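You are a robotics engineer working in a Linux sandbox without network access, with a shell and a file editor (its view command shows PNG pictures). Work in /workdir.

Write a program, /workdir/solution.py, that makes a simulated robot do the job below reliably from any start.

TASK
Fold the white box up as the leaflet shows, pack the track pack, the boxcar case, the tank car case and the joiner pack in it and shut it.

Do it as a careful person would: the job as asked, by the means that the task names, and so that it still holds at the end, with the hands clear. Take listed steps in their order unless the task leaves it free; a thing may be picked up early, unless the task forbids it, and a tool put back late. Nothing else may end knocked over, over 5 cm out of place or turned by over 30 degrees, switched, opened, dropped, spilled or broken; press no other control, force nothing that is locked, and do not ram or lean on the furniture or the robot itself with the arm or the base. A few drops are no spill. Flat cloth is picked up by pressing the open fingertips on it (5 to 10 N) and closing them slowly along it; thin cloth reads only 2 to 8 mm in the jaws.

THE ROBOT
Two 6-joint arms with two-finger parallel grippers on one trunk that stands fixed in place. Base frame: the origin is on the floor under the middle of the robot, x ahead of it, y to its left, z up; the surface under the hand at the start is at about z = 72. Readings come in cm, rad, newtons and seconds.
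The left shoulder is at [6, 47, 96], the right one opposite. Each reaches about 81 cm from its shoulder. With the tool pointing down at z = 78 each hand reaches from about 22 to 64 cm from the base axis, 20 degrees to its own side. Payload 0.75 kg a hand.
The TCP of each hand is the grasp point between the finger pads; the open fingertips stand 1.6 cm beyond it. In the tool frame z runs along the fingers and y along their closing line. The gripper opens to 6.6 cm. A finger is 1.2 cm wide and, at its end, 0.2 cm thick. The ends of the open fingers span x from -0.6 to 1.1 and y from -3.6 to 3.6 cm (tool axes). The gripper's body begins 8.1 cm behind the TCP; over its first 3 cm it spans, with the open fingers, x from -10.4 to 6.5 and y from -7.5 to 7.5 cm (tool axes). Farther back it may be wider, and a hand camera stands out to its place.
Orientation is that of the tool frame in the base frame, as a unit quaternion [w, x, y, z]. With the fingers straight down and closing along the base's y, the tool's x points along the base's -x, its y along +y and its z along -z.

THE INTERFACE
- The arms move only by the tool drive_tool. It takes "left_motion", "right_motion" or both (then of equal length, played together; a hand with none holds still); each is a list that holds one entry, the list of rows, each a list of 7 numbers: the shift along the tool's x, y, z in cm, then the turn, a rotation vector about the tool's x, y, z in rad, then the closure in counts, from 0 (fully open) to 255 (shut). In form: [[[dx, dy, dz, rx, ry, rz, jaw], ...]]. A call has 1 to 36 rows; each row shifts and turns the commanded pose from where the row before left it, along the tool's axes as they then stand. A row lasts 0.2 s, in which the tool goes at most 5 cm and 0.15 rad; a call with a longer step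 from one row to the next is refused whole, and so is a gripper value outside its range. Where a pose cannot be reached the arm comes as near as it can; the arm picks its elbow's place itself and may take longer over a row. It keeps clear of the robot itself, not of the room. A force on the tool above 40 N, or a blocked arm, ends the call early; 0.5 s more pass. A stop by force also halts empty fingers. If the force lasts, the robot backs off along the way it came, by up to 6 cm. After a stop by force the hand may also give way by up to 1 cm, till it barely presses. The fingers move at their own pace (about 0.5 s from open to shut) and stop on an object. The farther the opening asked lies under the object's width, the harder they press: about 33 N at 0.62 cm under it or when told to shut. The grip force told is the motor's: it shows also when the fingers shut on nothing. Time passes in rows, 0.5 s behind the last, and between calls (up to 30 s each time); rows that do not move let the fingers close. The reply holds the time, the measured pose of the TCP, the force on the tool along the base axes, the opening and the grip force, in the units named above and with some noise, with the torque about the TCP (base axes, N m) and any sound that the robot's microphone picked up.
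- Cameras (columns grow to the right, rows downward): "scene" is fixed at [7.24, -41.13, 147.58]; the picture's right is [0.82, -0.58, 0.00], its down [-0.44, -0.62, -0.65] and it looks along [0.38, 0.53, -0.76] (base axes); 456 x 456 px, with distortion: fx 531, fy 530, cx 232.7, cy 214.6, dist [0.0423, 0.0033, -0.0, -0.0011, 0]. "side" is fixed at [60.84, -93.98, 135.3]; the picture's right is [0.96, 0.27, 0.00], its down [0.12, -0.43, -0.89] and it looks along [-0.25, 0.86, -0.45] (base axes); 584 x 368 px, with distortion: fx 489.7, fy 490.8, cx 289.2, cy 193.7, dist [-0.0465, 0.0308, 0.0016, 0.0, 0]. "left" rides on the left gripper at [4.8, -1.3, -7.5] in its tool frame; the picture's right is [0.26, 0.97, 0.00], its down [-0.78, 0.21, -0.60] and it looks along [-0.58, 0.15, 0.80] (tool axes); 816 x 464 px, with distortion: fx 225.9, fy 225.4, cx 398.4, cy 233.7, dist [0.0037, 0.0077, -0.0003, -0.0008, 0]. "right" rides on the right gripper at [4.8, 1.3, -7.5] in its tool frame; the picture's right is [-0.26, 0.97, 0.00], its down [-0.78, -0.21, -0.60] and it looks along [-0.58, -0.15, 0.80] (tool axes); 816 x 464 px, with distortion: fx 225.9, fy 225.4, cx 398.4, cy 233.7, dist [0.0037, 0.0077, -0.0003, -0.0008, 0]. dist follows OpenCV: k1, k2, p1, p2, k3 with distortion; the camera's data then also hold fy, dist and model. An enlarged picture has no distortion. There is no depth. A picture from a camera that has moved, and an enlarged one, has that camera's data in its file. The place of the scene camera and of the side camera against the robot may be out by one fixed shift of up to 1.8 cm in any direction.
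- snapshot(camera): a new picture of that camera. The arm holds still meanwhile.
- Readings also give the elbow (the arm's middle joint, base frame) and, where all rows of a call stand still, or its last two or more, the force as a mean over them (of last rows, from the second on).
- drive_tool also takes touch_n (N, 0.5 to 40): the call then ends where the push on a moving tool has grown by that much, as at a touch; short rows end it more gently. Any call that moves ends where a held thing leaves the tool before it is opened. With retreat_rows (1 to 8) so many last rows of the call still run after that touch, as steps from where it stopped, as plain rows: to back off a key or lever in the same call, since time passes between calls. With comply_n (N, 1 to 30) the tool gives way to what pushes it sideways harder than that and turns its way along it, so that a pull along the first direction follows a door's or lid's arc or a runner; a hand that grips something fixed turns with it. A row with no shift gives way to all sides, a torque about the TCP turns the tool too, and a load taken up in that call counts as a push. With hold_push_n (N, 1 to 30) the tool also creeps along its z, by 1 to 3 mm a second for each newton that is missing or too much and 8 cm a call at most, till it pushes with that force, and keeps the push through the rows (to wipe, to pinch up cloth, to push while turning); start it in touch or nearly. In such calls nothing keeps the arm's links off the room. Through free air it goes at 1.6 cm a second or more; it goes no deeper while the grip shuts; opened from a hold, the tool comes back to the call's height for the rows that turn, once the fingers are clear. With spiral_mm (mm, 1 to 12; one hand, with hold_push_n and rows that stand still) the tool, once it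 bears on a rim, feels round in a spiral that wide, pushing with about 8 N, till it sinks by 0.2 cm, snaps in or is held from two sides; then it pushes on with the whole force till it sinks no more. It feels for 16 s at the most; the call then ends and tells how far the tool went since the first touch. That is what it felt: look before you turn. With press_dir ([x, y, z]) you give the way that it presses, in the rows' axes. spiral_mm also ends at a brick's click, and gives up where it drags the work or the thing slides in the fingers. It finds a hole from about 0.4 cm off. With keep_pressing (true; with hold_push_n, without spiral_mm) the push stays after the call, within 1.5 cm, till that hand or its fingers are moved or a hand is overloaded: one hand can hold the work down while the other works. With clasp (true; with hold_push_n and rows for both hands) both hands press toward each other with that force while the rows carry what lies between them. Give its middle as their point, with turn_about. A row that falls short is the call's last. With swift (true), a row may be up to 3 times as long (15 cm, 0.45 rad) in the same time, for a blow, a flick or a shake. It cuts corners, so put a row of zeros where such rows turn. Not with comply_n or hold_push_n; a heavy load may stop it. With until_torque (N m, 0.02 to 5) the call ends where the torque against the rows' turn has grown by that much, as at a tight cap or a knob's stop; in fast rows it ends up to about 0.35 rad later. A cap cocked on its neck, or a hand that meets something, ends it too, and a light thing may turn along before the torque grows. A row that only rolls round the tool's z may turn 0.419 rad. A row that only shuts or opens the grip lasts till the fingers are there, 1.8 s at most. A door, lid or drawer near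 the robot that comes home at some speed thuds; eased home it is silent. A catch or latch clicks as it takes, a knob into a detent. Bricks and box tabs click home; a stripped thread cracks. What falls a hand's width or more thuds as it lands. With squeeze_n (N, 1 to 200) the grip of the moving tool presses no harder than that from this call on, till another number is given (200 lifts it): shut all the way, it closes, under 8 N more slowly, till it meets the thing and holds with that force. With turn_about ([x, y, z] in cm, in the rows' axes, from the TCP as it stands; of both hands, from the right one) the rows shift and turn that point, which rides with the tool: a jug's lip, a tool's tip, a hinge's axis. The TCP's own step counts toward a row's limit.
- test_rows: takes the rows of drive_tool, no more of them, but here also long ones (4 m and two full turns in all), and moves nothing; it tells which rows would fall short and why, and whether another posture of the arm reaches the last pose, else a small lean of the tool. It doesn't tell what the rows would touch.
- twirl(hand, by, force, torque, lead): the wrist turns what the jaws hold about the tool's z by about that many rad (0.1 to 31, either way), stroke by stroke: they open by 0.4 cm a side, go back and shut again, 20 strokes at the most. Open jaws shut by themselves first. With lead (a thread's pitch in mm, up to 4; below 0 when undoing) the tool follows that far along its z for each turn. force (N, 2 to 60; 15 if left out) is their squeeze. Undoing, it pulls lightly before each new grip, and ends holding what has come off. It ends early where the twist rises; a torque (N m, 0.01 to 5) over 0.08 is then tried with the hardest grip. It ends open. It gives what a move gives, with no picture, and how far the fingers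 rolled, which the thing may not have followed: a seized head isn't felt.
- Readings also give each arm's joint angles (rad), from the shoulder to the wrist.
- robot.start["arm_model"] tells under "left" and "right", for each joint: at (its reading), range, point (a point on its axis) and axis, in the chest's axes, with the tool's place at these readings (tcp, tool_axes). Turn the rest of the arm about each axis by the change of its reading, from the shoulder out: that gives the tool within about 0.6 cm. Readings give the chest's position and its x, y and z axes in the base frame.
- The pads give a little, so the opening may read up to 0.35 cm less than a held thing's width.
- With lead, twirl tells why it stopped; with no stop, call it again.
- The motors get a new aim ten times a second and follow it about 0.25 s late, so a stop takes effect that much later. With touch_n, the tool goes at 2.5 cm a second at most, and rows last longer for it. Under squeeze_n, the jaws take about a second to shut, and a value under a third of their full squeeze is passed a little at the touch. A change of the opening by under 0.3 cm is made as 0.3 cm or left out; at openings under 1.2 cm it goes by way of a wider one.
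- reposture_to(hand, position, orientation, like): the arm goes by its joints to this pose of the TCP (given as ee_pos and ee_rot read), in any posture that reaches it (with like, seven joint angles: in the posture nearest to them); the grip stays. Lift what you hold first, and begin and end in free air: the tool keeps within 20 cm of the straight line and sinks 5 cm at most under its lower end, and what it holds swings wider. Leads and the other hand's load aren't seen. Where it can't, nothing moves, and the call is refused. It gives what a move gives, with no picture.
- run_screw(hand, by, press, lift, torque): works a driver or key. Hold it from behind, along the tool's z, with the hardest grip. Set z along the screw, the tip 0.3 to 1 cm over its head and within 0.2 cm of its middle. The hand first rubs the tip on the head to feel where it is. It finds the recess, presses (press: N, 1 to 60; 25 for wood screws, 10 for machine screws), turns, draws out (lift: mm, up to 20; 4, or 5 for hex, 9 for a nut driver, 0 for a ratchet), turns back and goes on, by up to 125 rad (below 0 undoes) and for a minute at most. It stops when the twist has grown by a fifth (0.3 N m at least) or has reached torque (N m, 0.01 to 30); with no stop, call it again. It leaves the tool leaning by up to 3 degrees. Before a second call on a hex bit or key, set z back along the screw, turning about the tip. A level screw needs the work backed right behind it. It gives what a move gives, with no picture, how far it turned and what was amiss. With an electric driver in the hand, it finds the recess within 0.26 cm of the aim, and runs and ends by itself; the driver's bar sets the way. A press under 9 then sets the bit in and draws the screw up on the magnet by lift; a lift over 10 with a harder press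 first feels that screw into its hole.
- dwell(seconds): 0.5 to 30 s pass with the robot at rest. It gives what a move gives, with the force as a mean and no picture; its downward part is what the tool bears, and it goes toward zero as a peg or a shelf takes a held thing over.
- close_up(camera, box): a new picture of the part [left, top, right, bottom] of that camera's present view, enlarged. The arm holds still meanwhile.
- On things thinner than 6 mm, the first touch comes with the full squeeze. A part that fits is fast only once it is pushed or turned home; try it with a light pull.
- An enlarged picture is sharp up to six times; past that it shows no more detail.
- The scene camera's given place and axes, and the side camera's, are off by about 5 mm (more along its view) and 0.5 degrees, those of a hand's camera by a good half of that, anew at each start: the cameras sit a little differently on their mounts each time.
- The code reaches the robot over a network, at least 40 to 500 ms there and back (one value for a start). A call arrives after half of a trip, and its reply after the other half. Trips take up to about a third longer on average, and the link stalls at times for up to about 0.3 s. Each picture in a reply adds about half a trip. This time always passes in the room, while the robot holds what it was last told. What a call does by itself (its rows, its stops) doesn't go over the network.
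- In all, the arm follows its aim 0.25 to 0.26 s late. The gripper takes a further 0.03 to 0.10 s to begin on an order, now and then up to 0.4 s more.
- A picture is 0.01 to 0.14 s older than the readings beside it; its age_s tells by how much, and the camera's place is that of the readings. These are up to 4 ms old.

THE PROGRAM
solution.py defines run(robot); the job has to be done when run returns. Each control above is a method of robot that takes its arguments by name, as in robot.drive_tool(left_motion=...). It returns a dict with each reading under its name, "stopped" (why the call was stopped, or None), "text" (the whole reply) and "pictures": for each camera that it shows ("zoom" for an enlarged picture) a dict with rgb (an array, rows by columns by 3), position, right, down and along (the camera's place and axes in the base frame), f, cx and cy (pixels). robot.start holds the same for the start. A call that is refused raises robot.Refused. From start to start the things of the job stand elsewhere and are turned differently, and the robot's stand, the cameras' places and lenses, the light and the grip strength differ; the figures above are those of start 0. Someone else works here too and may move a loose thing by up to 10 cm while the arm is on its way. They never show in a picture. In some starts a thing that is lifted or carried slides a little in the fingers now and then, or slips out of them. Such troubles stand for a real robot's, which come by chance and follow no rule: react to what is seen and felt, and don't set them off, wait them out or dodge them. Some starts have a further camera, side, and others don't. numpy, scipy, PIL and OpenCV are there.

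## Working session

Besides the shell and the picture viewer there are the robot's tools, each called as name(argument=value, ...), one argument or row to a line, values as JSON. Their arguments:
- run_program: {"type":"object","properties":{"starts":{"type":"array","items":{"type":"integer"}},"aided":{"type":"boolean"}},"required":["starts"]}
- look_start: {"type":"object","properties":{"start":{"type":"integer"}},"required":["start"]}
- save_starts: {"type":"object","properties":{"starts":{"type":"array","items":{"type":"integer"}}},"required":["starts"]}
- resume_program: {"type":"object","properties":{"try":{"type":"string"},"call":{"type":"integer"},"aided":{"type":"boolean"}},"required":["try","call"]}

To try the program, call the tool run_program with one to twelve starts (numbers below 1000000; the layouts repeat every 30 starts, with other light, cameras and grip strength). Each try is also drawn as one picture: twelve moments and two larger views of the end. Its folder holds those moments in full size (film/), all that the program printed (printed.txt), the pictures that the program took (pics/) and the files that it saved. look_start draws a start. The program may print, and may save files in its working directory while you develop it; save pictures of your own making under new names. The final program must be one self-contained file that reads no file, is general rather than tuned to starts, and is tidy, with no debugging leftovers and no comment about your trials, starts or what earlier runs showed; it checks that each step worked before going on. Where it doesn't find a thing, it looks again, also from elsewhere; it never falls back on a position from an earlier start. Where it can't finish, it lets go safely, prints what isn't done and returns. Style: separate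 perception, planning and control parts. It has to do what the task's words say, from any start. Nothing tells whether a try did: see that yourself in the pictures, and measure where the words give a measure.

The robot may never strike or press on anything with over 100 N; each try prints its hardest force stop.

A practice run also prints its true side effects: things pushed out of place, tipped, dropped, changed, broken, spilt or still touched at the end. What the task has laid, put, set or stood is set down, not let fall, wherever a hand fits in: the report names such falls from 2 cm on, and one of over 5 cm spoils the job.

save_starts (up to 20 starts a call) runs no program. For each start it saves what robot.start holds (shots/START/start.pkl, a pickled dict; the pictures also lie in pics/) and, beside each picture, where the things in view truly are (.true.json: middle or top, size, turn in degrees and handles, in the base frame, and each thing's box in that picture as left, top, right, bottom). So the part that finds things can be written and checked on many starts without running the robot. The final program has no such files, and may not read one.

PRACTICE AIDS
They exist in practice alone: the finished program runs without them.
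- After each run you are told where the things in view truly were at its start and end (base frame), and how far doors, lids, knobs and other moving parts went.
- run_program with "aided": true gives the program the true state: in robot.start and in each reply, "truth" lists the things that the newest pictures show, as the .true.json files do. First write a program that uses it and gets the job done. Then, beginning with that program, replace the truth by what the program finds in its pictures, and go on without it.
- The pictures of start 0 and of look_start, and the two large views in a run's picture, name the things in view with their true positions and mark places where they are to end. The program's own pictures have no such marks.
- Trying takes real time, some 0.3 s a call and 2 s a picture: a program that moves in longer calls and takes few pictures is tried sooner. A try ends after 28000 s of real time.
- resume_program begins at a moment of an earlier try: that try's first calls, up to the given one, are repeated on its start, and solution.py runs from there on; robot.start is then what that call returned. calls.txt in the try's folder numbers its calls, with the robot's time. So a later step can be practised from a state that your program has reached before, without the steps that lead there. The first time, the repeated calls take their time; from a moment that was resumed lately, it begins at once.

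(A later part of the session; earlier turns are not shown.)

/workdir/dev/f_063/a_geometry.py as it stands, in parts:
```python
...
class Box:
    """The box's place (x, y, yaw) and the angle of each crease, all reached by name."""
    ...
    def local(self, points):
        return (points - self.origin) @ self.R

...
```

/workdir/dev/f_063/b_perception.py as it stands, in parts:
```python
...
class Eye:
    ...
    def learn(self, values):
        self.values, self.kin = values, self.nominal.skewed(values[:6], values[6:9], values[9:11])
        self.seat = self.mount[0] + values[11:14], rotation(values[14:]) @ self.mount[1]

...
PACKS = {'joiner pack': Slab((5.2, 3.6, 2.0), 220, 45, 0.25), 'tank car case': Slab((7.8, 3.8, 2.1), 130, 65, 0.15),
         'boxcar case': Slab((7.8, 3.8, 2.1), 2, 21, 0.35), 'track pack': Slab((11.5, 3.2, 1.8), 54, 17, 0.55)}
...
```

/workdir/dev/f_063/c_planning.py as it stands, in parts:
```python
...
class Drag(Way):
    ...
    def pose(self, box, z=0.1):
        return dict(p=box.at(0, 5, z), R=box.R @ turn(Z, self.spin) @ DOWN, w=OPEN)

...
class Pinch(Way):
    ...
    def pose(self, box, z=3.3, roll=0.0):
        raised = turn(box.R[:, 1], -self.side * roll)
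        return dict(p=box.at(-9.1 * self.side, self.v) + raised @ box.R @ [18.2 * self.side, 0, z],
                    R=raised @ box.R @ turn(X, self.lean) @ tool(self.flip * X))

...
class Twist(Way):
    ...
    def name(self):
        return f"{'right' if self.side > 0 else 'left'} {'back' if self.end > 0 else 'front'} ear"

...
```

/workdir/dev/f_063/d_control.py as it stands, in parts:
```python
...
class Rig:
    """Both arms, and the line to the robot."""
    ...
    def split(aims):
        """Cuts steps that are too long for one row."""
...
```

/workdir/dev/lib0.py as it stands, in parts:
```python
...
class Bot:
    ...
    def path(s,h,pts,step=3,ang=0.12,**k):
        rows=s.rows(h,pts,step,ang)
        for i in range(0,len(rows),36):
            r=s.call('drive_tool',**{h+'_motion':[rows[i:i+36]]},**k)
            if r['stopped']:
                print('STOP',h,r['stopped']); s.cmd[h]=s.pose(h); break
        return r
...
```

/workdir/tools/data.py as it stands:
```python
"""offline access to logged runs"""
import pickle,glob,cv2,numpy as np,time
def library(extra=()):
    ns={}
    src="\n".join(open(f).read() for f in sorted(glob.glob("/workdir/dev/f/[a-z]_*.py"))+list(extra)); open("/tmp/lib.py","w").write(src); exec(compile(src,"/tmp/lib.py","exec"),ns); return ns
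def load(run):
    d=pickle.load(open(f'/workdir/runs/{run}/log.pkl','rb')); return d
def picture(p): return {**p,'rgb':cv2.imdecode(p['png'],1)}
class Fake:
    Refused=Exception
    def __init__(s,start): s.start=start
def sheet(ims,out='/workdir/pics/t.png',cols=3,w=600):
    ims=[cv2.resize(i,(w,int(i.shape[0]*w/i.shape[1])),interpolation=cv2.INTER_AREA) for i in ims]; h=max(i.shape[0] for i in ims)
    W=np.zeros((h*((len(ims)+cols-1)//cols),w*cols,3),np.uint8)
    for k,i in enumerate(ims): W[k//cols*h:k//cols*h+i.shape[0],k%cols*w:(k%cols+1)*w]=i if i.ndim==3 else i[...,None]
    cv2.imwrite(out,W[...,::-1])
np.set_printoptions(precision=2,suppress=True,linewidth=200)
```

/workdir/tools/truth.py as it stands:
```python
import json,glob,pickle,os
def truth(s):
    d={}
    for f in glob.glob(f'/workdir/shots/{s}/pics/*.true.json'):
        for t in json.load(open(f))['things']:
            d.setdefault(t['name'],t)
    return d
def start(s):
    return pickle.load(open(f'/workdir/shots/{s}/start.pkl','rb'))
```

View /workdir/runs/063_start15/film.png

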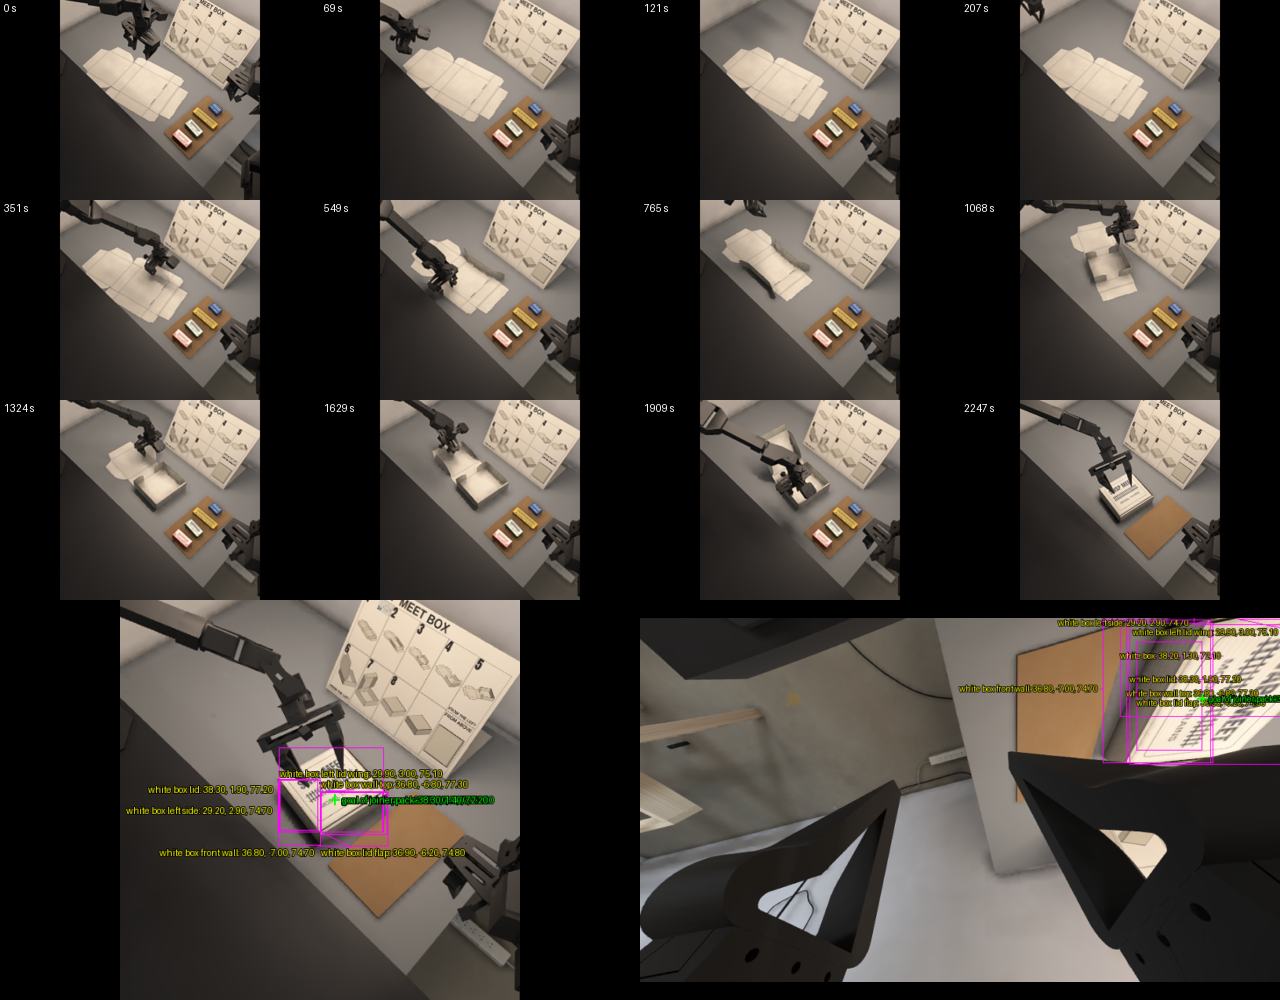

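```bash
cd /workdir && sed -n 1,40p runs/063_start7/diag.txt | cut -c1-220; cat tools/rd.py
```

```text
#59 t241 survey [ 42.17  21.05 -15.67] [ 42.2  20.7 -16. ] edge 21.6 wall 74.5 [64.17  8.5   5.5 ] {'boar': [43.4, -16.5, -6.5], 'join': [32.9, -15.5, 78.0], 'tank': [46.7, -17.0, 78.0], 'boxc': [53.8, -17.7, -93.5], 'tr
#59 t241 == raise_flap right side
#78 t308 lift rs l -3 1 True
#83 t322 obs 0 l 2 cpu1  x 41.6(-0.0) y 21.4(+0.0) yaw -15.7(+0.2) rs 5.6(+3.4)  
#92 t347 TROUBLE stopped in row 13 (left hand): the force on the tool passed its limit at 40 N (the readings are from after the stop); the commanded pose is now the measured one ['raise_flap:1727', 'rock:1700']
#92 t347 afresh
#98 t363 obs 1 l 2 cpu1  x 41.1(+0.1) y 21.4(+0.1) yaw -14.7(-0.5) rs 22.0(-0.0)  
#98 t363 == raise_flap right side
#113 t409 obs 2 l 2 cpu1  x 40.2(-0.0) y 21.7(+0.0) yaw -14.7(-0.1) rs 36.1(-2.0)  
#128 t452 obs 3 l 2 cpu1  x 40.2(+0.0) y 21.7(+0.1) yaw -14.7(-0.1) rs 53.1(-1.7)  
#143 t491 TROUBLE a pose was out of reach ['raise_flap:1727', 'rock:1709']
#143 t491 afresh
#149 t508 obs 4 l 2 cpu1  x 37.2(+0.0) y 23.2(+0.1) yaw -17.7(+0.4) rs 88.7(-0.0) {'rbe': (-25, 0)} 
#149 t508 == raise_flap right side
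#149 t508 == raise_flap left side
#149 t508 shift [ 37.2   23.29 -17.27] [ 40.  22. -15.]
#165 t548 obs 5 l 2 cpu1  x 40.3(-0.0) y 21.8(-0.0) yaw -14.7(-0.5)  
#179 t577 lift ls l 0 1 True
#183 t585 obs 6 l 2 cpu1  x 40.3(-0.0) y 21.8(+0.0) yaw -15.7(+0.2) ls 7.8(+0.7)  
#196 t615 obs 7 l 2 cpu1  x 40.6(+0.1) y 21.6(+0.0) yaw -15.7(+0.1) ls 26.2(+2.6)  
#209 t641 obs 8 l 2 cpu1  x 40.9(+0.1) y 21.4(-0.0) yaw -15.7(+0.3) ls 47.0(+1.7)  
#221 t671 TROUBLE stopped in row 2 (left hand): the force on the tool passed its limit at 46 N (the readings are from after the stop); the commanded pose is now the measured one ['raise_flap:1727', 'rock:1709']
#221 t671 afresh
#234 t750 obs 9 l 6 cpu105 FAIL the box does not look as expected x 27.8(+13.2) y 21.8(-0.3) yaw 6.3(-21.7) ls 85.7(-37.0) {'lfe': (-6, 0), 'lbe': (-6, 0)} tilt 75
#234 t750 == raise_flap right side
#234 t750 == raise_flap left side
#234 t750 == fold_ears
#234 t750 shift [27.76 21.77  6.33] [37. 30.  5.]
#249 t861 obs 10 l 6 cpu99 FAIL the box does not look as expected x 47.3(-19.5) y 21.7(+0.1) yaw 77.3(-71.0) {'lfe': (-8, 0), 'lbe': (-6, 0)} tilt 76
#249 t861 app looked again
#249 t861 TROUBLE the box is no longer where it was ['fold_ears:1762', 'arrange:1590', 'shift:2086', 'shift:1608', 'pinch:1617', 'approach:2074', 'approach:1579']
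#249 t861 afresh
#263 t970 obs 11 l 6 cpu120 FAIL the box does not look as expected x 30.0(+17.3) y 32.8(-11.1) yaw 170.3(-93.0) {'fw': (-16, 0), 'lbe': (-8, 0), 'bw': (10, 0)} tilt 29
#263 t970 == fold_ears
#263 t970 TROUBLE there is no room for the next step ['fold_ears:1762', 'arrange:1587', 'site:1105']
#263 t970 afresh
#279 t1089 obs 12 l 6 cpu105 FAIL the box does not look as expected x 29.1(+0.9) y 32.5(+0.3) yaw 178.3(-8.0) {'rs': (78, 88), 'fw': (-20, -16), 'lbe': (-8, 0), 'bw': (12, 0)} tilt 27
#279 t1089 == fold_ears
#279 t1089 TROUBLE there is no room for the next step ['fold_ears:1762', 'arrange:1587', 'site:1105']
#279 t1089 afresh
import sys
exec(open('/workdir/dev/k3.py').read()); exec(open('/workdir/dev/m3.py').read())
sys.path.insert(0,'/workdir/tools')
from truth import start
def dump(run,idx,h='left',lay=15):
    L=pickle.load(open(f'/workdir/runs/{run}/log.pkl','rb')); K=Kinematics(start(15)['arm_model'][h],np.array([0,0,96.])); dq=np.radians(CAL[lay][h]); box=None
    for i,l in enumerate(L,1):
        r=l['reply']
        for t in r.get('truth') or []:
            if t['name']=='white box': box=Box(*t['centre'][:2],t['yaw'])
        if i not in idx or 't' not in r: continue
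        R=Rotation.from_quat(np.roll(r[h+'_ee_rot'],-1)).as_matrix(); q=K.inverse(np.array(r[h+'_ee_pos'])+TIP*R[:,2],R); p,R=K.forward(q+dq)
        z=box.R.T@R[:,2]
        print(i,box.R.T@(p-box.at(0,0)),'lean u %.1f v %.1f'%tuple(np.degrees(-z[:2])),'F',box.R.T@r[h+'_force'],'T',box.R.T@r[h+'_torque'],'w',r[h+'_grip_width'],r[h+'_finger_force'])
if __name__=='__main__': dump(sys.argv[1],eval(sys.argv[2]),*sys.argv[3:4])
```

```bash
cd /workdir && cat > tools/dump.py <<'EOF'
"""dump.py run first last : calibrated fingertip in the box frame, force, width"""
import sys; sys.path.insert(0,'/workdir/tools')
from data import *
import re
L=library(); globals().update(L)
def arms_of(d):
    st=dict(d['start']); st['pictures']={c:{**p,'rgb':None} for c,p in st['pictures'].items()}
    rig=Rig(Fake(st)); S=d['states'][0]
    for a in rig.arms: a.eye.mount=S['arms'][a.name]['mount']; a.eye.learn(S['arms'][a.name]['values']); a.eye.grey=S['arms'][a.name]['grey']
    return rig
def box_at(d,n):
    c=[o for o in d['obs'] if o['n1']<=n and (o['got'] or o['true'])]
    s=(c[-1]['got'] or c[-1]['true']) if c else d['states'][0]['box']
    return Box(s['x'],s['y'],s['yaw'],s)
def dump(run,idx,d=None):
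    d=d or load(run); rig=arms_of(d); box=box_at(d,idx[0]); print(run,'box',box.place)
    for i in idx:
        l=d['log'][i-1]; r=l['reply']
        if 't' not in r: continue
        rig.reply=r
        for a in rig.arms:
            if a.name+'_motion' not in l['args'] and l['name']=='drive_tool': continue
            p,R=a.pose(); z=R[:,2]@box.R; n=len(l['args'].get(a.name+'_motion',[[]])[0])
            note=r['stopped'] or ''
            m=re.search(r'[^.]*out of reach[^\n]*',r['text']); note+=m[0][:200] if m else ''
            print(i,a.name[0],'r%d'%n,box.local(p).round(2),'lean %.0f %.0f'%tuple(np.degrees(np.arcsin(z[:2]))),'F',(np.array(r[a.name+'_force'])@box.R).round(),'w',r[a.name+'_grip_width'],r[a.name+'_finger_force'],l['args'].get('squeeze_n',''),note[:230],''.join(re.findall('heard.*',r['text'])))
if __name__=='__main__':
    dump(sys.argv[1],range(int(sys.argv[2]),int(sys.argv[3])+1))
EOF
python3 tools/dump.py 063_start7 134 146; python3 tools/dump.py 063_start7 213 225; python3 tools/dump.py 063_start7 86 93
```

```text
063_start7 box [ 40.19  21.81 -14.81]
134 l r1 [9.41 0.04 0.62] lean 2 0 F [-10.   3.   4.] w 6.59 0.0   
135 l r2 [9.33 0.12 0.17] lean 1 0 F [ 1. -1. 26.] w 6.59 0.1   
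136 l r4 [8.86 0.1  0.14] lean 1 0 F [-4.  1. 22.] w 5.68 1.5 9  
137 l r13 [6.81 0.1  0.79] lean 46 0 F [ 4. -1. 24.] w 1.74 0.1   
138 l r4 [6.82 0.05 0.89] lean 46 0 F [ 1. -0.  2.] w 1.55 4.9 200 stopped in row 4 (left hand): the held thing left the tool; the commanded pose is now the measured one 
139 l r2 [6.66 0.1  0.73] lean 46 0 F [-1.  1.  2.] w 1.46 1.6 200 stopped in row 2 (left hand): the held thing left the tool; the commanded pose is now the measured one 
140 l r2 [6.64 0.11 0.65] lean 46 -0 F [ 3.  1. 22.] w 1.34 0.1 200  
141 l r0 [6.61 0.12 0.62] lean 46 0 F [ 2.  2. 23.] w 1.3 0.1   
141 r r0 [  3.98 -58.8   25.21] lean 0 0 F [ 0. -0. -1.] w 6.59 0.0   
142 l r1 [6.6  0.12 0.62] lean 46 0 F [ 2.  1. 24.] w 1.28 0.0   
143 l r12 [7.53 0.08 1.15] lean 34 -0 F [-3.  2. 17.] w 3.25 0.1  81]
left hand out of reach, approached as far as the arm can: row 3 (row 3: the arm can't take that pose from this posture; short by 0.4 cm and 0.035 rad) 
144 l r7 [2.86 0.58 5.52] lean 31 0 F [ 6. -2. -6.] w 4.26 0.1   
145 l r36 [-2.39 10.85 17.52] lean 21 -22 F [ 7.  1. -2.] w 6.14 0.0   
146 l r8 [-1.05 10.56 21.84] lean 30 -28 F [ 7.  0. -1.] w 6.45 0.0   
063_start7 box [ 40.96  21.43 -15.32]
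213 l r1 [-9.64  2.82  0.44] lean -2 -1 F [-4.  2.  1.] w 6.58 0.0   
214 l r1 [-9.7   3.06  0.44] lean -2 0 F [ 4. -1. -2.] w 6.58 0.0   
215 l r2 [-9.71  3.12  0.2 ] lean -2 0 F [-6.  5. 36.] w 6.43 0.1   
216 l r4 [-9.21  3.13  0.19] lean -2 0 F [-10.   5.  33.] w 5.49 0.1 9  
217 l r13 [-6.97  3.14  0.69] lean -45 1 F [-10.   1.  34.] w 1.46 0.0   
218 l r4 [-6.86  3.14  0.57] lean -46 1 F [-11.   0.  35.] w 1.18 0.6 200  
219 l r0 [-6.8   3.14  0.57] lean -46 1 F [-8.  1. 35.] w 1.14 0.2   
219 r r0 [  3.67 -58.6   25.21] lean 0 0 F [ 1. -0.  1.] w 6.59 0.1   
220 l r1 [-6.8   3.14  0.57] lean -46 1 F [-9.  0. 35.] w 1.14 0.1   
221 l r12 [-7.14  3.1   1.05] lean -46 1 F [-10.   2.   6.] w 2.32 0.0  stopped in row 2 (left hand): the force on the tool passed its limit at 46 N (the readings are from after the stop); the commanded pose is now the measured one 
222 l r7 [-1.59  2.88  6.47] lean -45 1 F [-13.   2.   2.] w 3.34 0.9   
223 l r20 [ 8.36 19.52 23.42] lean 1 -0 F [12.  1. -0.] w 6.59 0.1   
225 l r27 [ 0.05  4.69 23.4 ] lean 28 -33 F [ 7.  1. -1.] w 6.59 0.1   
063_start7 box [ 41.55  21.37 -15.46]
87 l r6 [11.63  0.11  0.85] lean 2 0 F [-2.  0.  2.] w 6.56 0.0   
88 l r1 [11.32 -0.02  0.65] lean 2 -0 F [-5.  2.  3.] w 6.56 0.1   
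89 l r1 [11.52 -0.    0.61] lean 2 -0 F [ 4. -1.  1.] w 6.56 0.0   
90 l r2 [11.42  0.05  0.22] lean 2 0 F [-3.  2. 23.] w 6.54 0.0   
91 l r4 [11.14  0.04  0.23] lean 2 0 F [-1.  1. 16.] w 6.06 9.0 9  
92 l r13 [10.4   0.07  2.12] lean 46 -0 F [ 1. -2.  1.] w 4.85 4.0  stopped in row 13 (left hand): the force on the tool passed its limit at 40 N (the readings are from after the stop); the commanded pose is now the measured one 
93 l r7 [ 5.83 -0.    7.79] lean 47 -0 F [ 5. -1. -6.] w 5.86 0.0   
```

```bash
cd /workdir && python3 - <<'EOF'
import sys; sys.path.insert(0,'tools')
from dump import *
for n in (15,0,20,9,24,13,7,18):
    d=load(f'063_start{n}')
    for i,l in enumerate(d['log'],1):
        r=l['reply']
        if 't' in r and ('out of reach' in r['text'] or r['stopped'] and 'left the tool' not in r['stopped']) and not (n==7 and i>80):
            print('-----',l['tag']); dump(f'063_start{n}',range(i-2,i+1),d)
        if 't' in r and 'out of reach' in r['text']: print(n,i,r['left_joint angles'],d['log'][i-2]['reply'].get('left_joint angles'))
print(d['start']['arm_model']['left']['range'])
EOF
```

```text
----- raise_flap
063_start0 box [40.18 17.49 -6.61]
102 l r4 [10.72  2.92  0.45] lean 2 -0 F [ 6. -2. 20.] w 6.18 9.2 9  
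103 l r13 [9.83 2.86 2.19] lean 46 -0 F [ 6. -2. 22.] w 4.81 5.3   
104 l r12 [10.21  3.13  2.14] lean 40 0 F [ 2. -1.  2.] w 4.81 0.1  stopped in row 3 (left hand): the force on the tool passed its limit at 40 N (the readings are from after the stop); the commanded pose is now the measured one 
----- raise_flap
063_start0 box [39.41 18.08 -7.52]
170 l r1 [-11.56   3.15   0.69] lean -2 0 F [-2.  1.  3.] w 6.59 0.0   
171 l r2 [-11.53   3.19   0.43] lean -2 0 F [-7.  5. 34.] w 6.44 0.0   
172 l r4 [-11.28   3.17   0.44] lean -2 0 F [-2.  1.  4.] w 5.96 6.3 9 stopped in row 2 (left hand): the force on the tool passed its limit at 40 N (the readings are from after the stop); the commanded pose is now the measured one 
----- raise_flap
063_start0 box [37.17 11.18 -4.85]
559 l r1 [-10.19  19.85   0.73] lean -2 -0 F [ 1. -0.  3.] w 6.51 0.0   
560 l r1 [-10.41  20.05   0.81] lean -2 0 F [ 5. -1. -5.] w 6.51 0.0   
561 l r2 [-10.55  20.08   0.47] lean -2 0 F [-3.  1.  5.] w 6.47 0.1  stopped in row 2 (left hand): the force on the tool passed its limit at 41 N (the readings are from after the stop); the commanded pose is now the measured one 
----- raise_flap
063_start0 box [ 39.99  12.06 -15.35]
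594 l r1 [-10.24  23.07   0.79] lean -2 0 F [ 1. -1.  2.] w 6.36 0.0   
595 l r1 [-10.68  23.01   0.67] lean -3 -0 F [-0.  1.  2.] w 6.36 0.0   
596 l r2 [-10.73  23.01   0.5 ] lean -2 -0 F [1. 0. 5.] w 6.55 0.1  stopped in row 2 (left hand): the force on the tool passed its limit at 44 N (the readings are from after the stop); the commanded pose is now the measured one 
----- raise_flap
063_start20 box [ 34.06  14.06 -29.87]
536 l r0 [ 5.2  26.34  0.59] lean 46 -0 F [ 2.  2. 24.] w 0.91 0.2   
536 r r0 [ 20.45 -46.08  25.15] lean -0 2 F [0. 0. 0.] w 6.38 0.0   
537 l r3 [ 5.6  26.33  1.02] lean 46 -0 F [-1.  2. 16.] w 2.06 0.0   
538 l r12 [ 6.44 26.39  1.36] lean 35 0 F [-3. -1. 15.] w 3.74 0.0  1]
left hand out of reach, approached as far as the arm can: row 3 (row 3: the arm can't take that pose from this posture; short by 0.5 cm and 0.035 rad) 
20 538 [0.195, 0.611, 0.0, 2.014, 1.932, 0.19, -0.621] [0.157, 0.653, 0.0, 2.143, 2.583, 0.487, -1.318]
----- raise_flap
063_start20 box [ 33.    13.88 -26.51]
556 l r2 [-10.52  26.06   0.32] lean -2 -1 F [-13.   0.  36.] w 5.57 6.3 6  
557 l r2 [-10.51  26.04   0.44] lean -5 -1 F [-15.  -0.  36.] w 5.54 5.1 9  
558 l r2 [-10.49  26.01   0.5 ] lean -5 -1 F [2. 1. 5.] w 5.54 8.5 11 stopped in row 2 (left hand): the force on the tool passed its limit at 40 N (the readings are from after the stop); the commanded pose is now the measured one 
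----- raise_flap
063_start9 box [39.8  24.02 -9.84]
210 l r2 [-11.71   0.1    0.27] lean 3 0 F [ 0.  2. 38.] w 6.6 1.1   
211 l r2 [-11.71   0.07   0.15] lean 1 0 F [-10.   5.  29.] w 6.6 0.2   
212 l r14 [-11.61   0.02   0.16] lean 1 0 F [ 2. -1.  2.] w 6.19 0.0 6 stopped in row 1 (left hand): the force on the tool passed its limit at 40 N (the readings are from after the stop); the commanded pose is now the measured one 
----- raise_flap
063_start9 box [ 40.17  23.87 -10.05]
259 l r4 [-10.61   0.15   0.33] lean -2 0 F [-8.  4. 29.] w 5.76 8.3 9  
260 l r13 [-9.34  0.16  2.05] lean -46 0 F [-10.   3.  27.] w 4.78 6.7   
261 l r12 [-10.82   0.09   1.92] lean -29 1 F [-6.  2.  3.] w 6.48 0.0  stopped in row 6 (left hand): the force on the tool passed its limit at 40 N (the readings are from after the stop); the commanded pose is now the measured one 
----- fold_ears
063_start9 box [ 40.75  23.55 -10.51]
311 l r0 [ 7.7  -3.84  3.2 ] lean -0 0 F [-7.  4.  2.] w 0.07 32.5   
311 r r0 [ -7.03 -17.56   0.74] lean 24 24 F [-1. -7. 18.] w 0.0 26.3   
312 l r13 [ 4.7  -8.04  7.04] lean -0 0 F [ 0.  1. -5.] w 2.47 0.0   
313 r r3 [ -9.26 -19.99   3.85] lean 24 24 F [ 2. 11. -5.] w 0.0 25.6  6]
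right hand out of reach, approached as far as the arm can: row 3 (row 3: the arm would meet the robot's body; short by 1.0 cm and 0.0 rad) 
9 313 [0.705, 0.693, 0.0, 1.386, 0.014, 1.086, 0.445] [0.705, 0.695, 0.0, 1.388, 0.014, 1.084, 0.445]
----- raise_flap
063_start9 box [36.78 10.68 -4.35]
532 l r1 [-10.52  19.85   0.84] lean 4 0 F [2. 1. 3.] w 6.58 0.0   
533 l r1 [-10.81  19.99   0.75] lean 3 -0 F [ 0. -4.  0.] w 6.58 0.1   
534 l r2 [-11.06  20.22   0.21] lean 2 0 F [-2.  2.  2.] w 6.55 0.0  stopped in row 2 (left hand): the force on the tool passed its limit at 42 N (the readings are from after the stop); the commanded pose is now the measured one 
----- raise_flap
063_start24 box [46.89 19.9  30.01]
297 l r4 [-10.82   3.22   0.27] lean -1 0 F [-2.  5. 24.] w 5.88 8.2 9  
298 l r13 [-10.12   3.29   2.  ] lean -44 1 F [-7.  7. 27.] w 4.87 7.2   
299 l r12 [-10.67   3.33   2.25] lean -41 2 F [-5.  8.  4.] w 5.81 0.1  stopped in row 3 (left hand): the force on the tool passed its limit at 40 N (the readings are from after the stop); the commanded pose is now the measured one 
7 143 [0.66, 0.628, 0.0, 1.965, -1.531, 0.199, 0.337] [0.714, 0.672, 0.0, 2.1, -2.332, 0.473, 1.189]
[[-3.05433, 3.05433], [-1.81514, 1.22173], [0.0, 0.0], [0.03491, 3.10669], [-3.05433, 3.05433], [-1.8326, 2.19911], [-3.05433, 3.05433]]
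```

```bash
cd /workdir && sed -n '/stow joiner/,$p' runs/063_start18/diag.txt | head -32 | cut -c1-170; python3 tools/dump.py 063_start18 768 779;  python3 tools/dump.py 063_start18 793 802
```

```text
#766 t2088 == stow joiner pack
#771 t2112 spot joine True 1 [ 0.2   0.2  -1.48] base 0.6 [72.6, 74.6] 0
#778 t2124 TROUBLE the joiner pack is not in the jaws ['stow:1900']
#778 t2124 pack trouble joiner pack the joiner pack is not in the jaws
#778 t2124 afresh
#783 t2140 obs 48 l 2 cpu1  x 32.5(+0.2) y 14.3(-0.3) yaw 4.6(+0.7) {'l': (8, 14)} 
#790 t2161 spot joine True 2 [0.18 0.02 0.07] base 0.6 [72.6, 74.6] 0
#790 t2161 == stow joiner pack
#795 t2186 spot joine True 1 [0.23 0.16 0.35] base 0.6 [72.6, 74.6] 0
#801 t2198 TROUBLE the joiner pack is not in the jaws ['stow:1900']
#801 t2198 pack trouble joiner pack the joiner pack is not in the jaws
#801 t2198 afresh
#806 t2214 obs 49 l 2 cpu1  x 32.5(+0.2) y 14.3(-0.3) yaw 4.6(+0.6) {'l': (8, 14)} 
#812 t2234 spot joine True 2 [ 0.1  -0.16  1.07] base 0.6 [72.6, 74.6] 0
#812 t2234 == stow joiner pack
#812 t2234 shift [32.64 14.02  5.16] [ 28.  12. -15.]
#829 t2281 obs 50 l 2 cpu1  x 28.1(+0.1) y 12.5(-0.3) yaw -15.4(+0.6) {'l': (8, 13)} 
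#833 t2299 spot joine True 1 [-0.   -0.17 -0.43] base 0.6 [72.6, 74.6] 0
#855 t2333 obs 51 r 2 cpu1  x 28.1(+0.2) y 12.5(-0.2) yaw -15.4(+0.4) {'l': (8, 12)} 
#855 t2333 spot joine True 2 [-0.06 -0.56 -7.1 ] base 0.16 [72.2, 74.2] 0
#859 t2341 spot tank  True 2 [ 0.22 -0.15  0.4 ] base 0.6 [72.6, 74.7] 0
#859 t2341 == stow tank car case
#861 t2346 spot tank  True 1 [ 0.1  -0.16  0.4 ] base 0.6 [72.6, 74.7] 0
#883 t2379 obs 52 r 2 cpu1  x 28.4(+0.2) y 12.2(-0.1) yaw -14.4(+0.6)  
#883 t2379 spot tank  True 2 [ 0.15 -0.24  0.44] base 0.16 [72.2, 74.3] 0
#887 t2387 spot boxca True 2 [ 0.31 -0.23 -0.1 ] base 0.6 [72.6, 74.7] 0
#887 t2387 == stow boxcar case
#889 t2396 spot boxca True 1 [ 0.34 -0.4   0.4 ] base 0.6 [72.6, 74.7] 0
#912 t2434 obs 53 r 2 cpu1  x 28.4(+0.2) y 12.2(-0.2) yaw -14.4(+0.6)  
#912 t2434 spot boxca True 2 [ 0.12 -0.23 -0.89] base 0.16 [72.2, 74.3] 0
#916 t2443 spot track True 2 [ 0.21 -0.05  0.4 ] base 0.6 [72.6, 74.4] 0
#916 t2443 == stow track pack
063_start18 box [32.64 13.99  5.49]
768 r r6 [ -8.19 -49.32  25.25] lean 1 2 F [6. 3. 1.] w 6.44 0.1   
769 l r36 [18.2   4.15 20.21] lean 15 -2 F [-8.  7. -0.] w 6.59 0.0   
770 l r23 [ 12.14 -17.57   9.36] lean 21 -10 F [-6. 13.  2.] w 6.59 0.1   
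772 l r3 [ 12.43 -17.41   5.71] lean 20 -11 F [ 0. -2.  3.] w 6.59 0.1   
773 l r1 [ 12.12 -17.1    4.5 ] lean 19 -10 F [ 0. -1.  2.] w 6.59 0.0   
774 l r1 [ 12.02 -16.96   4.27] lean 19 -10 F [ 2. -2.  2.] w 6.59 0.0   
775 l r4 [ 12.03 -17.15   2.46] lean 20 -10 F [-2.  5.  4.] w 6.59 0.1   
776 l r1 [ 11.86 -16.92   1.9 ] lean 19 -10 F [-8. 13.  3.] w 6.59 0.1   
777 l r1 [ 11.97 -17.     1.98] lean 19 -10 F [-7. 11.  3.] w 6.59 0.1   
778 l r4 [ 12.8  -17.2    2.59] lean 20 -11 F [-1.  2.  3.] w 0.0 9.1 22  
779 l r7 [  9.65 -15.8    7.8 ] lean 19 -10 F [  7. -13.  -5.] w 1.99 0.0   
063_start18 box [32.65 14.03  5.32]
793 l r36 [19.67  6.18 22.53] lean 14 -2 F [-9.  7. -1.] w 6.59 0.1   
794 l r29 [ 13.27 -19.96   9.52] lean 20 -12 F [-8. 17.  0.] w 6.59 0.0   
796 l r3 [ 13.23 -19.82   5.8 ] lean 20 -12 F [-1.  2.  3.] w 6.59 0.0   
797 l r1 [ 13.17 -19.38   4.35] lean 19 -11 F [-9. 16.  3.] w 6.59 0.0   
798 l r4 [ 13.47 -19.48   2.59] lean 19 -11 F [-4.  5.  3.] w 6.59 0.1   
799 l r1 [ 13.33 -19.37   2.25] lean 19 -11 F [ 1. -1.  2.] w 6.59 0.0   
800 l r1 [ 12.96 -19.35   1.86] lean 18 -11 F [-9. 16.  2.] w 6.59 0.0   
801 l r4 [ 14.02 -19.51   2.58] lean 19 -12 F [ 4. -6.  6.] w 0.0 6.3 22  
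802 l r7 [ 10.86 -17.9    7.39] lean 18 -10 F [  8. -15.  -4.] w 1.99 0.1   
```

```bash
cd /workdir && sed -n '1,/fold_ears/p' runs/063_start24/diag.txt | cut -c1-150 | sed 's/ l 2 cpu[0-9]*//'; grep -h spot runs/063_start*/diag.txt | awk '{print $4,$5,$6,$7,$8,$9,$10,$11,$12,$13,$14,$15}' | sed 's/base.*//' | python3 -c "
import sys,re,numpy as np
R={}
for l in sys.stdin:
    a=l.split(); v=[float(x) for x in re.findall(r'-?\d+\.\d*',l)]
    if len(v)>=3: R.setdefault((a[0],a[1],a[2]),[]).append(v[:3])
for k,v in sorted(R.items()): v=np.abs(v); print(k,len(v),np.median(v,0).round(2),v.max(0).round(2))"
```

```text
#60 t245 survey [42.59  7.39 13.74] [42.   7.1 14. ] edge 27.1 wall 64.5 [66.59  8.5   0.  ] {'boar': [55.1, -25.2, 7.5], 'join': [44.6, -26.5, -89.0]
#60 t245 == raise_flap right side
#60 t245 shift [42.59  7.39 13.74] [40.   10.   13.74]
#69 t293 obs 0  x 42.6(+0.0) y 7.4(+0.1) yaw 13.7(+0.0)  
#70 t297 app looked again
#78 t310 obs 1  x 40.5(+0.0) y 9.7(+0.1) yaw 13.7(+0.9)  
#90 t339 lift rs l -3 1 True
#95 t352 obs 2  x 40.5(+0.1) y 9.8(+0.1) yaw 13.7(+0.8) rs 0.7(-0.3)  
#110 t385 lift rs l -3 1 True
#115 t398 obs 3  x 39.9(+0.0) y 9.8(+0.0) yaw 14.7(+0.3) rs 3.8(-0.5)  
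#131 t433 lift rs l -3 1 True
#136 t446 obs 4  x 39.4(+0.1) y 9.8(+0.1) yaw 13.7(+0.8) rs 8.5(-0.8)  
#151 t487 obs 5  x 38.4(+0.0) y 9.9(+0.0) yaw 15.7(+0.2) rs 17.3(-1.1)  
#164 t525 obs 6  x 37.6(-0.0) y 10.0(+0.0) yaw 15.7(+0.4) rs 28.5(-1.2)  
#179 t562 obs 7  x 37.4(-0.0) y 10.1(-0.0) yaw 15.7(+0.4) rs 50.1(-2.9)  
#197 t612 obs 8  x 37.3(+0.1) y 10.2(-0.0) yaw 15.7(+0.4) rs 89.6(-0.6) rfe -12.2(-0.2) rbe -12.1(-0.3)  
#197 t612 == raise_flap left side
#197 t612 shift [37.37 10.18 16.11] [46. 20. 30.]
#205 t638 obs 9  x 37.3(+0.0) y 10.2(-0.1) yaw 15.7(+0.4)  
#207 t648 app looked again
#220 t674 obs 10  x 46.2(-0.1) y 19.9(+0.1) yaw 29.7(+0.2)  
#234 t704 lift ls l 3 -1 True
#239 t717 obs 11  x 46.4(-0.1) y 19.9(+0.1) yaw 29.7(+0.2) ls 0.4(-0.1)  
#253 t748 lift ls l 3 -1 True
#258 t760 obs 12  x 46.6(-0.1) y 19.9(+0.0) yaw 29.7(+0.3) ls 0.3(+0.8)  
#270 t790 lift ls l 3 -1 True
#275 t801 obs 13  x 46.7(-0.1) y 19.8(+0.1) yaw 29.7(+0.4) ls 7.5(+0.8)  
#289 t838 obs 14  x 46.9(-0.1) y 19.9(+0.0) yaw 29.7(+0.3) ls 19.4(-0.3)  
#299 t863 TROUBLE stopped in row 3 (left hand): the force on the tool passed its limit at 40 N (the readings are from after the stop); the commanded p
#299 t863 afresh
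#305 t880 obs 15  x 47.5(-0.1) y 20.1(+0.1) yaw 29.7(+0.6) ls 31.4(+0.1)  
#305 t880 == raise_flap right side
#305 t880 == raise_flap left side
#319 t919 obs 16  x 47.7(+0.0) y 20.2(+0.1) yaw 29.7(+0.9) ls 50.8(-3.4)  
#336 t967 obs 17  x 47.9(+0.0) y 20.3(+0.0) yaw 29.7(+0.6) ls 83.4(-2.5) lfe -0.0(+1.4) lbe -0.0(-0.2)  
#355 t1020 obs 18  x 47.9(-0.0) y 20.2(+0.1) yaw 29.7(+0.4) ls 99.7(-1.4) lfe -46.7(+0.4) lbe -46.9(-0.1)  
#355 t1020 == fold_ears
('boxca', 'True', '1') 7 [0.06 0.24 0.69] [0.34 1.14 1.83]
('boxca', 'True', '2') 14 [0.12 0.16 0.82] [0.87 0.32 2.19]
('joine', 'True', '1') 9 [0.09 0.1  0.35] [0.28 0.2  1.51]
('joine', 'True', '2') 16 [0.12 0.09 0.4 ] [0.23 0.56 7.1 ]
('tank', 'True', '1') 7 [0.1  0.17 0.4 ] [0.2  0.27 0.97]
('tank', 'True', '2') 14 [0.12 0.1  0.48] [0.3  0.25 2.26]
('track', 'True', '1') 7 [0.05 0.08 0.21] [0.21 0.37 1.19]
('track', 'True', '2') 14 [0.04 0.14 0.39] [0.28 1.73 1.27]
```

```bash
cd /workdir && cat > tools/packs.py <<'EOF'
import sys; sys.path.insert(0,'/workdir/tools')
from dump import *
for run in sys.argv[1:]:
    d=load(run); last={}; box=None; print(run)
    for i,l in enumerate(d['log'],1):
        r=l['reply']; T={t['name']:t for t in r.get('truth') or []}
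        if 'white box' in T: box=Box(*T['white box']['centre'][:2],T['white box']['yaw'])
        if l['tag']=='stow' and r.get('stopped'): print('  ',i,r['stopped'][:70])
        for n in PACKS:
            if n in T and box:
                t=T[n]; c=box.local(np.r_[t['centre'][:2],0])[:2]; inb=np.abs(c).max()<9; s=np.r_[c,(t['yaw']-box['yaw']+45)%90-45] if inb else np.r_[t['centre'][:2],t['yaw']]
                if n in last and np.abs((s-last[n])*[1,1,0.1]).max()>0.35: print('  ',i,l['tag'],n[:5],'in' if inb else 'out',s.round(1),t['foot_top_z'],t['tilt'] or '')
                if n not in last or np.abs((s-last[n])*[1,1,0.1]).max()>0.35: last[n]=s
EOF
python3 tools/packs.py 063_start15 063_start13 063_start0 063_start9
```

```text
063_start15
   747 stow joine in [ 3.7  1.3 27. ] [82.3, 86.0] 17
   748 stow joine in [2.1 3.8 1. ] [83.6, 85.7] 1
   750 stow joine in [2.5 4.  0. ] [78.1, 80.2] 
   775 stow tank  in [ 4.6 -2.3  0. ] [83.6, 85.8] 1
   801 stow boxca in [-0.2 -4.2  1. ] [84.2, 86.4] 1
   802 stow boxca in [ 0.2 -2.6  0. ] [84.0, 86.2] 1
   803 stow boxca in [ 0.3 -2.2  0. ] [78.8, 80.9] 1
   805 stow boxca in [-0.2 -2.3  0. ] [72.7, 74.8] 
   809 stow tank  in [ 5.8 -2.1  2. ] [72.2, 74.3] 
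   830 stow track in [-4.6 -0.3  1. ] [83.8, 85.8] 1
   833 stow track in [-5.  -0.3  1. ] [72.5, 74.4] 
   837 stow boxca in [ 0.5 -2.2 -1. ] [72.2, 74.3] 
   837 stow track in [-4.7  0.1  1. ] [72.2, 74.0] 
063_start13
   743 stow joine in [2.1 3.5 0. ] [83.3, 85.4] 1
   747 stow joine in [2.3 3.9 0. ] [72.8, 74.8] 
   749 stow joine in [2.4 3.3 1. ] [72.8, 74.8] 
   797 stow tank  out [ 54.5 -10.8  64. ] [73.3, 75.5] 1
   798 stow tank  in [ 4.9 -2.8 -1. ] [83.6, 85.7] 
   801 stow tank  in [ 4.3 -2.9  0. ] [76.9, 79.5] 4
   803 stow tank  in [ 4.6 -2.5  0. ] [72.2, 74.7] 3
   825 stow boxca in [-0.2 -2.9  1. ] [83.2, 85.5] 4
   826 stow boxca in [-0.3 -2.6  1. ] [78.2, 80.6] 4
   830 stow tank  in [ 4.5 -2.1  1. ] [72.2, 74.3] 
   833 stow joine in [2.3 3.7 3. ] [72.2, 74.2] 
   833 stow tank  in [ 5.8 -1.8 10. ] [72.2, 74.3] 
   834 stow boxca in [ 0.1 -2.5 -1. ] [72.2, 74.3] 
   851 stow track out [48.  -8.2 70. ] [73.5, 75.5] 1
   852 stow track in [-4.8  0.   0. ] [83.8, 85.7] 1
   860 stow joine in [2.6 3.5 2. ] [72.2, 74.2] 
   860 stow tank  in [ 6.2 -2.1 10. ] [72.2, 74.3] 
   860 stow boxca in [ 0.9 -2.6 -7. ] [72.2, 74.3] 
   860 stow track in [-4.8  0.4 -1. ] [72.2, 74.0] 
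063_start0
   776 stow joine in [ 5.3  1.9 27. ] [81.9, 85.8] 18
   777 stow joine in [2.6 3.9 1. ] [83.3, 85.4] 1
   805 stow tank  in [ 5.  -1.7 -1. ] [83.7, 85.9] 1
   807 stow tank  in [ 4.8 -2.1  0. ] [78.0, 80.1] 
   809 stow tank  in [ 4.8 -2.5 -1. ] [72.4, 74.6] 1
   811 stow tank  in [ 4.8 -2.1  0. ] [72.4, 74.5] 
   833 stow boxca in [-0.1 -2.4  0. ] [83.3, 85.4] 
   841 stow tank  in [ 5.7 -1.8  7. ] [72.2, 74.3] 
   860 stow track in [-4.7 -0.2  0. ] [83.0, 85.0] 1
   862 stow track in [-4.9 -0.6 -1. ] [77.4, 79.4] 1
   868 stow track in [-4.8 -0.2 -1. ] [72.2, 74.0] 
   888 shut joine in [2.1 3.8 1. ] [72.2, 74.2] 
063_start9
   764 stow joine in [ 5.5  1.3 27. ] [81.8, 85.7] 18
   765 stow joine in [2.9 3.6 0. ] [83.2, 85.3] 1
   767 stow joine in [2.5 3.6 0. ] [77.8, 79.8] 1
   793 stow tank  in [ 4.9 -2.1 -1. ] [83.6, 85.8] 
   799 stow joine in [2.3 4.  0. ] [72.2, 74.2] 
   800 stow tank  in [ 4.5 -2.2 -1. ] [72.2, 74.3] 
   819 stow boxca in [-0.4 -2.9 -1. ] [83.4, 85.5] 
   822 stow boxca in [ 0. -3. -2.] [77.8, 80.0] 1
   827 stow tank  in [ 5.6 -2.   4. ] [72.2, 74.3] 
   870 stow track in [-5.  0.  0.] [83.1, 85.1] 1
   876 stow track in [-4.7  0.4  0. ] [72.3, 74.2] 1
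   877 stow boxca in [ 1.2 -3.  -5. ] [72.2, 74.3] 
   878 stow tank  in [ 5.9 -1.9  6. ] [72.2, 74.3] 
```

```bash
cd /workdir && python3 tools/dump.py 063_start15 795 809;  python3 - <<'EOF'
import sys; sys.path.insert(0,'/workdir/tools')
from dump import *
d=load('063_start15')
for i in range(802,811):
    l=d['log'][i-1]; print(i,l['name'],[(t['name'][:5],np.round(t['centre'],1).tolist()) for t in l['reply'].get('truth') or [] if t['name'] in PACKS or t['name']=='white box'], [round(r[6]) for r in l['args'].get('right_motion',[[]])[0]][:12])
EOF
```

```text
063_start15 box [38.88  1.66 -8.84]
795 r r3 [ -6.14 -19.57   4.53] lean -1 17 F [1. 2. 3.] w 6.0 0.1   
796 r r1 [ -6.52 -20.     3.94] lean -2 15 F [ 2. -0.  3.] w 6.0 0.1   
797 r r1 [ -6.8  -20.34   3.75] lean -3 14 F [-2. -1.  3.] w 6.0 0.2   
798 r r4 [ -6.62 -20.34   1.69] lean -2 15 F [-2. -0.  3.] w 6.0 0.0   
799 r r4 [ -6.62 -20.35   1.31] lean -3 15 F [-2. -2.  3.] w 3.71 18.4 22  
800 r r2 [ -6.57 -20.26   2.8 ] lean -3 15 F [ 4.  6. -7.] w 3.71 18.9   
801 r r36 [-0.34 -4.47 13.03] lean 0 15 F [ -6. -10.   0.] w 3.71 19.6   
802 r r5 [ 0.   -2.9  12.76] lean 1 15 F [ -6. -12.   0.] w 3.71 19.2   
803 r r4 [ 0.14 -2.39  7.55] lean 1 15 F [2. 1. 2.] w 3.71 18.8   
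804 r r1 [-0.18 -2.53  6.94] lean 0 15 F [1. 2. 3.] w 3.71 19.2   
805 r r6 [-0.31 -2.51  1.41] lean -0 15 F [-2. -2.  3.] w 3.71 18.5   
806 r r1 [-0.27 -2.54  1.36] lean -0 15 F [-6. -9.  2.] w 3.71 18.6   
807 r r1 [-0.2  -2.65  1.36] lean -0 15 F [-2. -3. -3.] w 3.71 18.9   
808 r r3 [-0.1  -2.37  1.13] lean 0 15 F [-5. -8.  5.] w 3.71 19.1   
809 r r2 [-0.11 -2.51  1.12] lean 0 15 F [-0. -1.  0.] w 4.61 0.1   
802 drive_tool [('white', [38.4, 1.1, 72.1]), ('track', [42.5, -18.4, 73.5]), ('boxca', [38.1, -1.5, 85.1]), ('tank ', [42.4, -2.0, 73.2]), ('joine', [41.3, 4.6, 73.2])] [255, 255, 255, 255, 255]
803 drive_tool [('white', [38.4, 1.1, 72.1]), ('track', [42.5, -18.4, 73.5]), ('boxca', [38.3, -1.1, 79.9]), ('tank ', [42.4, -2.0, 73.2]), ('joine', [41.3, 4.6, 73.2])] [255, 255, 255, 255]
804 drive_tool [('white', [38.4, 1.1, 72.1]), ('track', [42.5, -18.4, 73.5]), ('boxca', [38.0, -1.2, 79.2]), ('tank ', [42.4, -2.0, 73.2]), ('joine', [41.3, 4.6, 73.2])] [255]
805 drive_tool [('white', [38.4, 1.1, 72.1]), ('track', [42.5, -18.4, 73.5]), ('boxca', [37.8, -1.1, 73.7]), ('tank ', [42.4, -2.0, 73.2]), ('joine', [41.3, 4.6, 73.2])] [255, 255, 255, 255, 255, 255]
806 drive_tool [('white', [38.4, 1.1, 72.1]), ('track', [42.5, -18.4, 73.5]), ('boxca', [37.9, -1.2, 73.7]), ('tank ', [42.4, -2.0, 73.2]), ('joine', [41.3, 4.6, 73.2])] [255]
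807 drive_tool [('white', [38.4, 1.1, 72.1]), ('track', [42.5, -18.4, 73.5]), ('boxca', [37.9, -1.3, 73.7]), ('tank ', [42.4, -2.0, 73.2]), ('joine', [41.3, 4.6, 73.2])] [255]
808 drive_tool [('white', [38.4, 1.1, 72.1]), ('track', [42.5, -18.4, 73.5]), ('boxca', [38.1, -1.0, 73.5]), ('tank ', [42.5, -1.9, 73.2]), ('joine', [41.3, 4.6, 73.2])] [255, 255, 255]
809 drive_tool [('white', [38.4, 1.1, 72.1]), ('track', [42.5, -18.4, 73.5]), ('boxca', [38.0, -1.1, 73.2]), ('tank ', [43.7, -2.0, 73.2]), ('joine', [41.3, 4.6, 73.2])] [77, 77]
810 drive_tool [('white', [38.4, 1.1, 72.1]), ('track', [42.5, -18.4, 73.5]), ('boxca', [38.0, -1.1, 73.2]), ('tank ', [43.7, -2.0, 73.2]), ('joine', [41.3, 4.6, 73.2])] [77, 77, 77, 77, 77]
```

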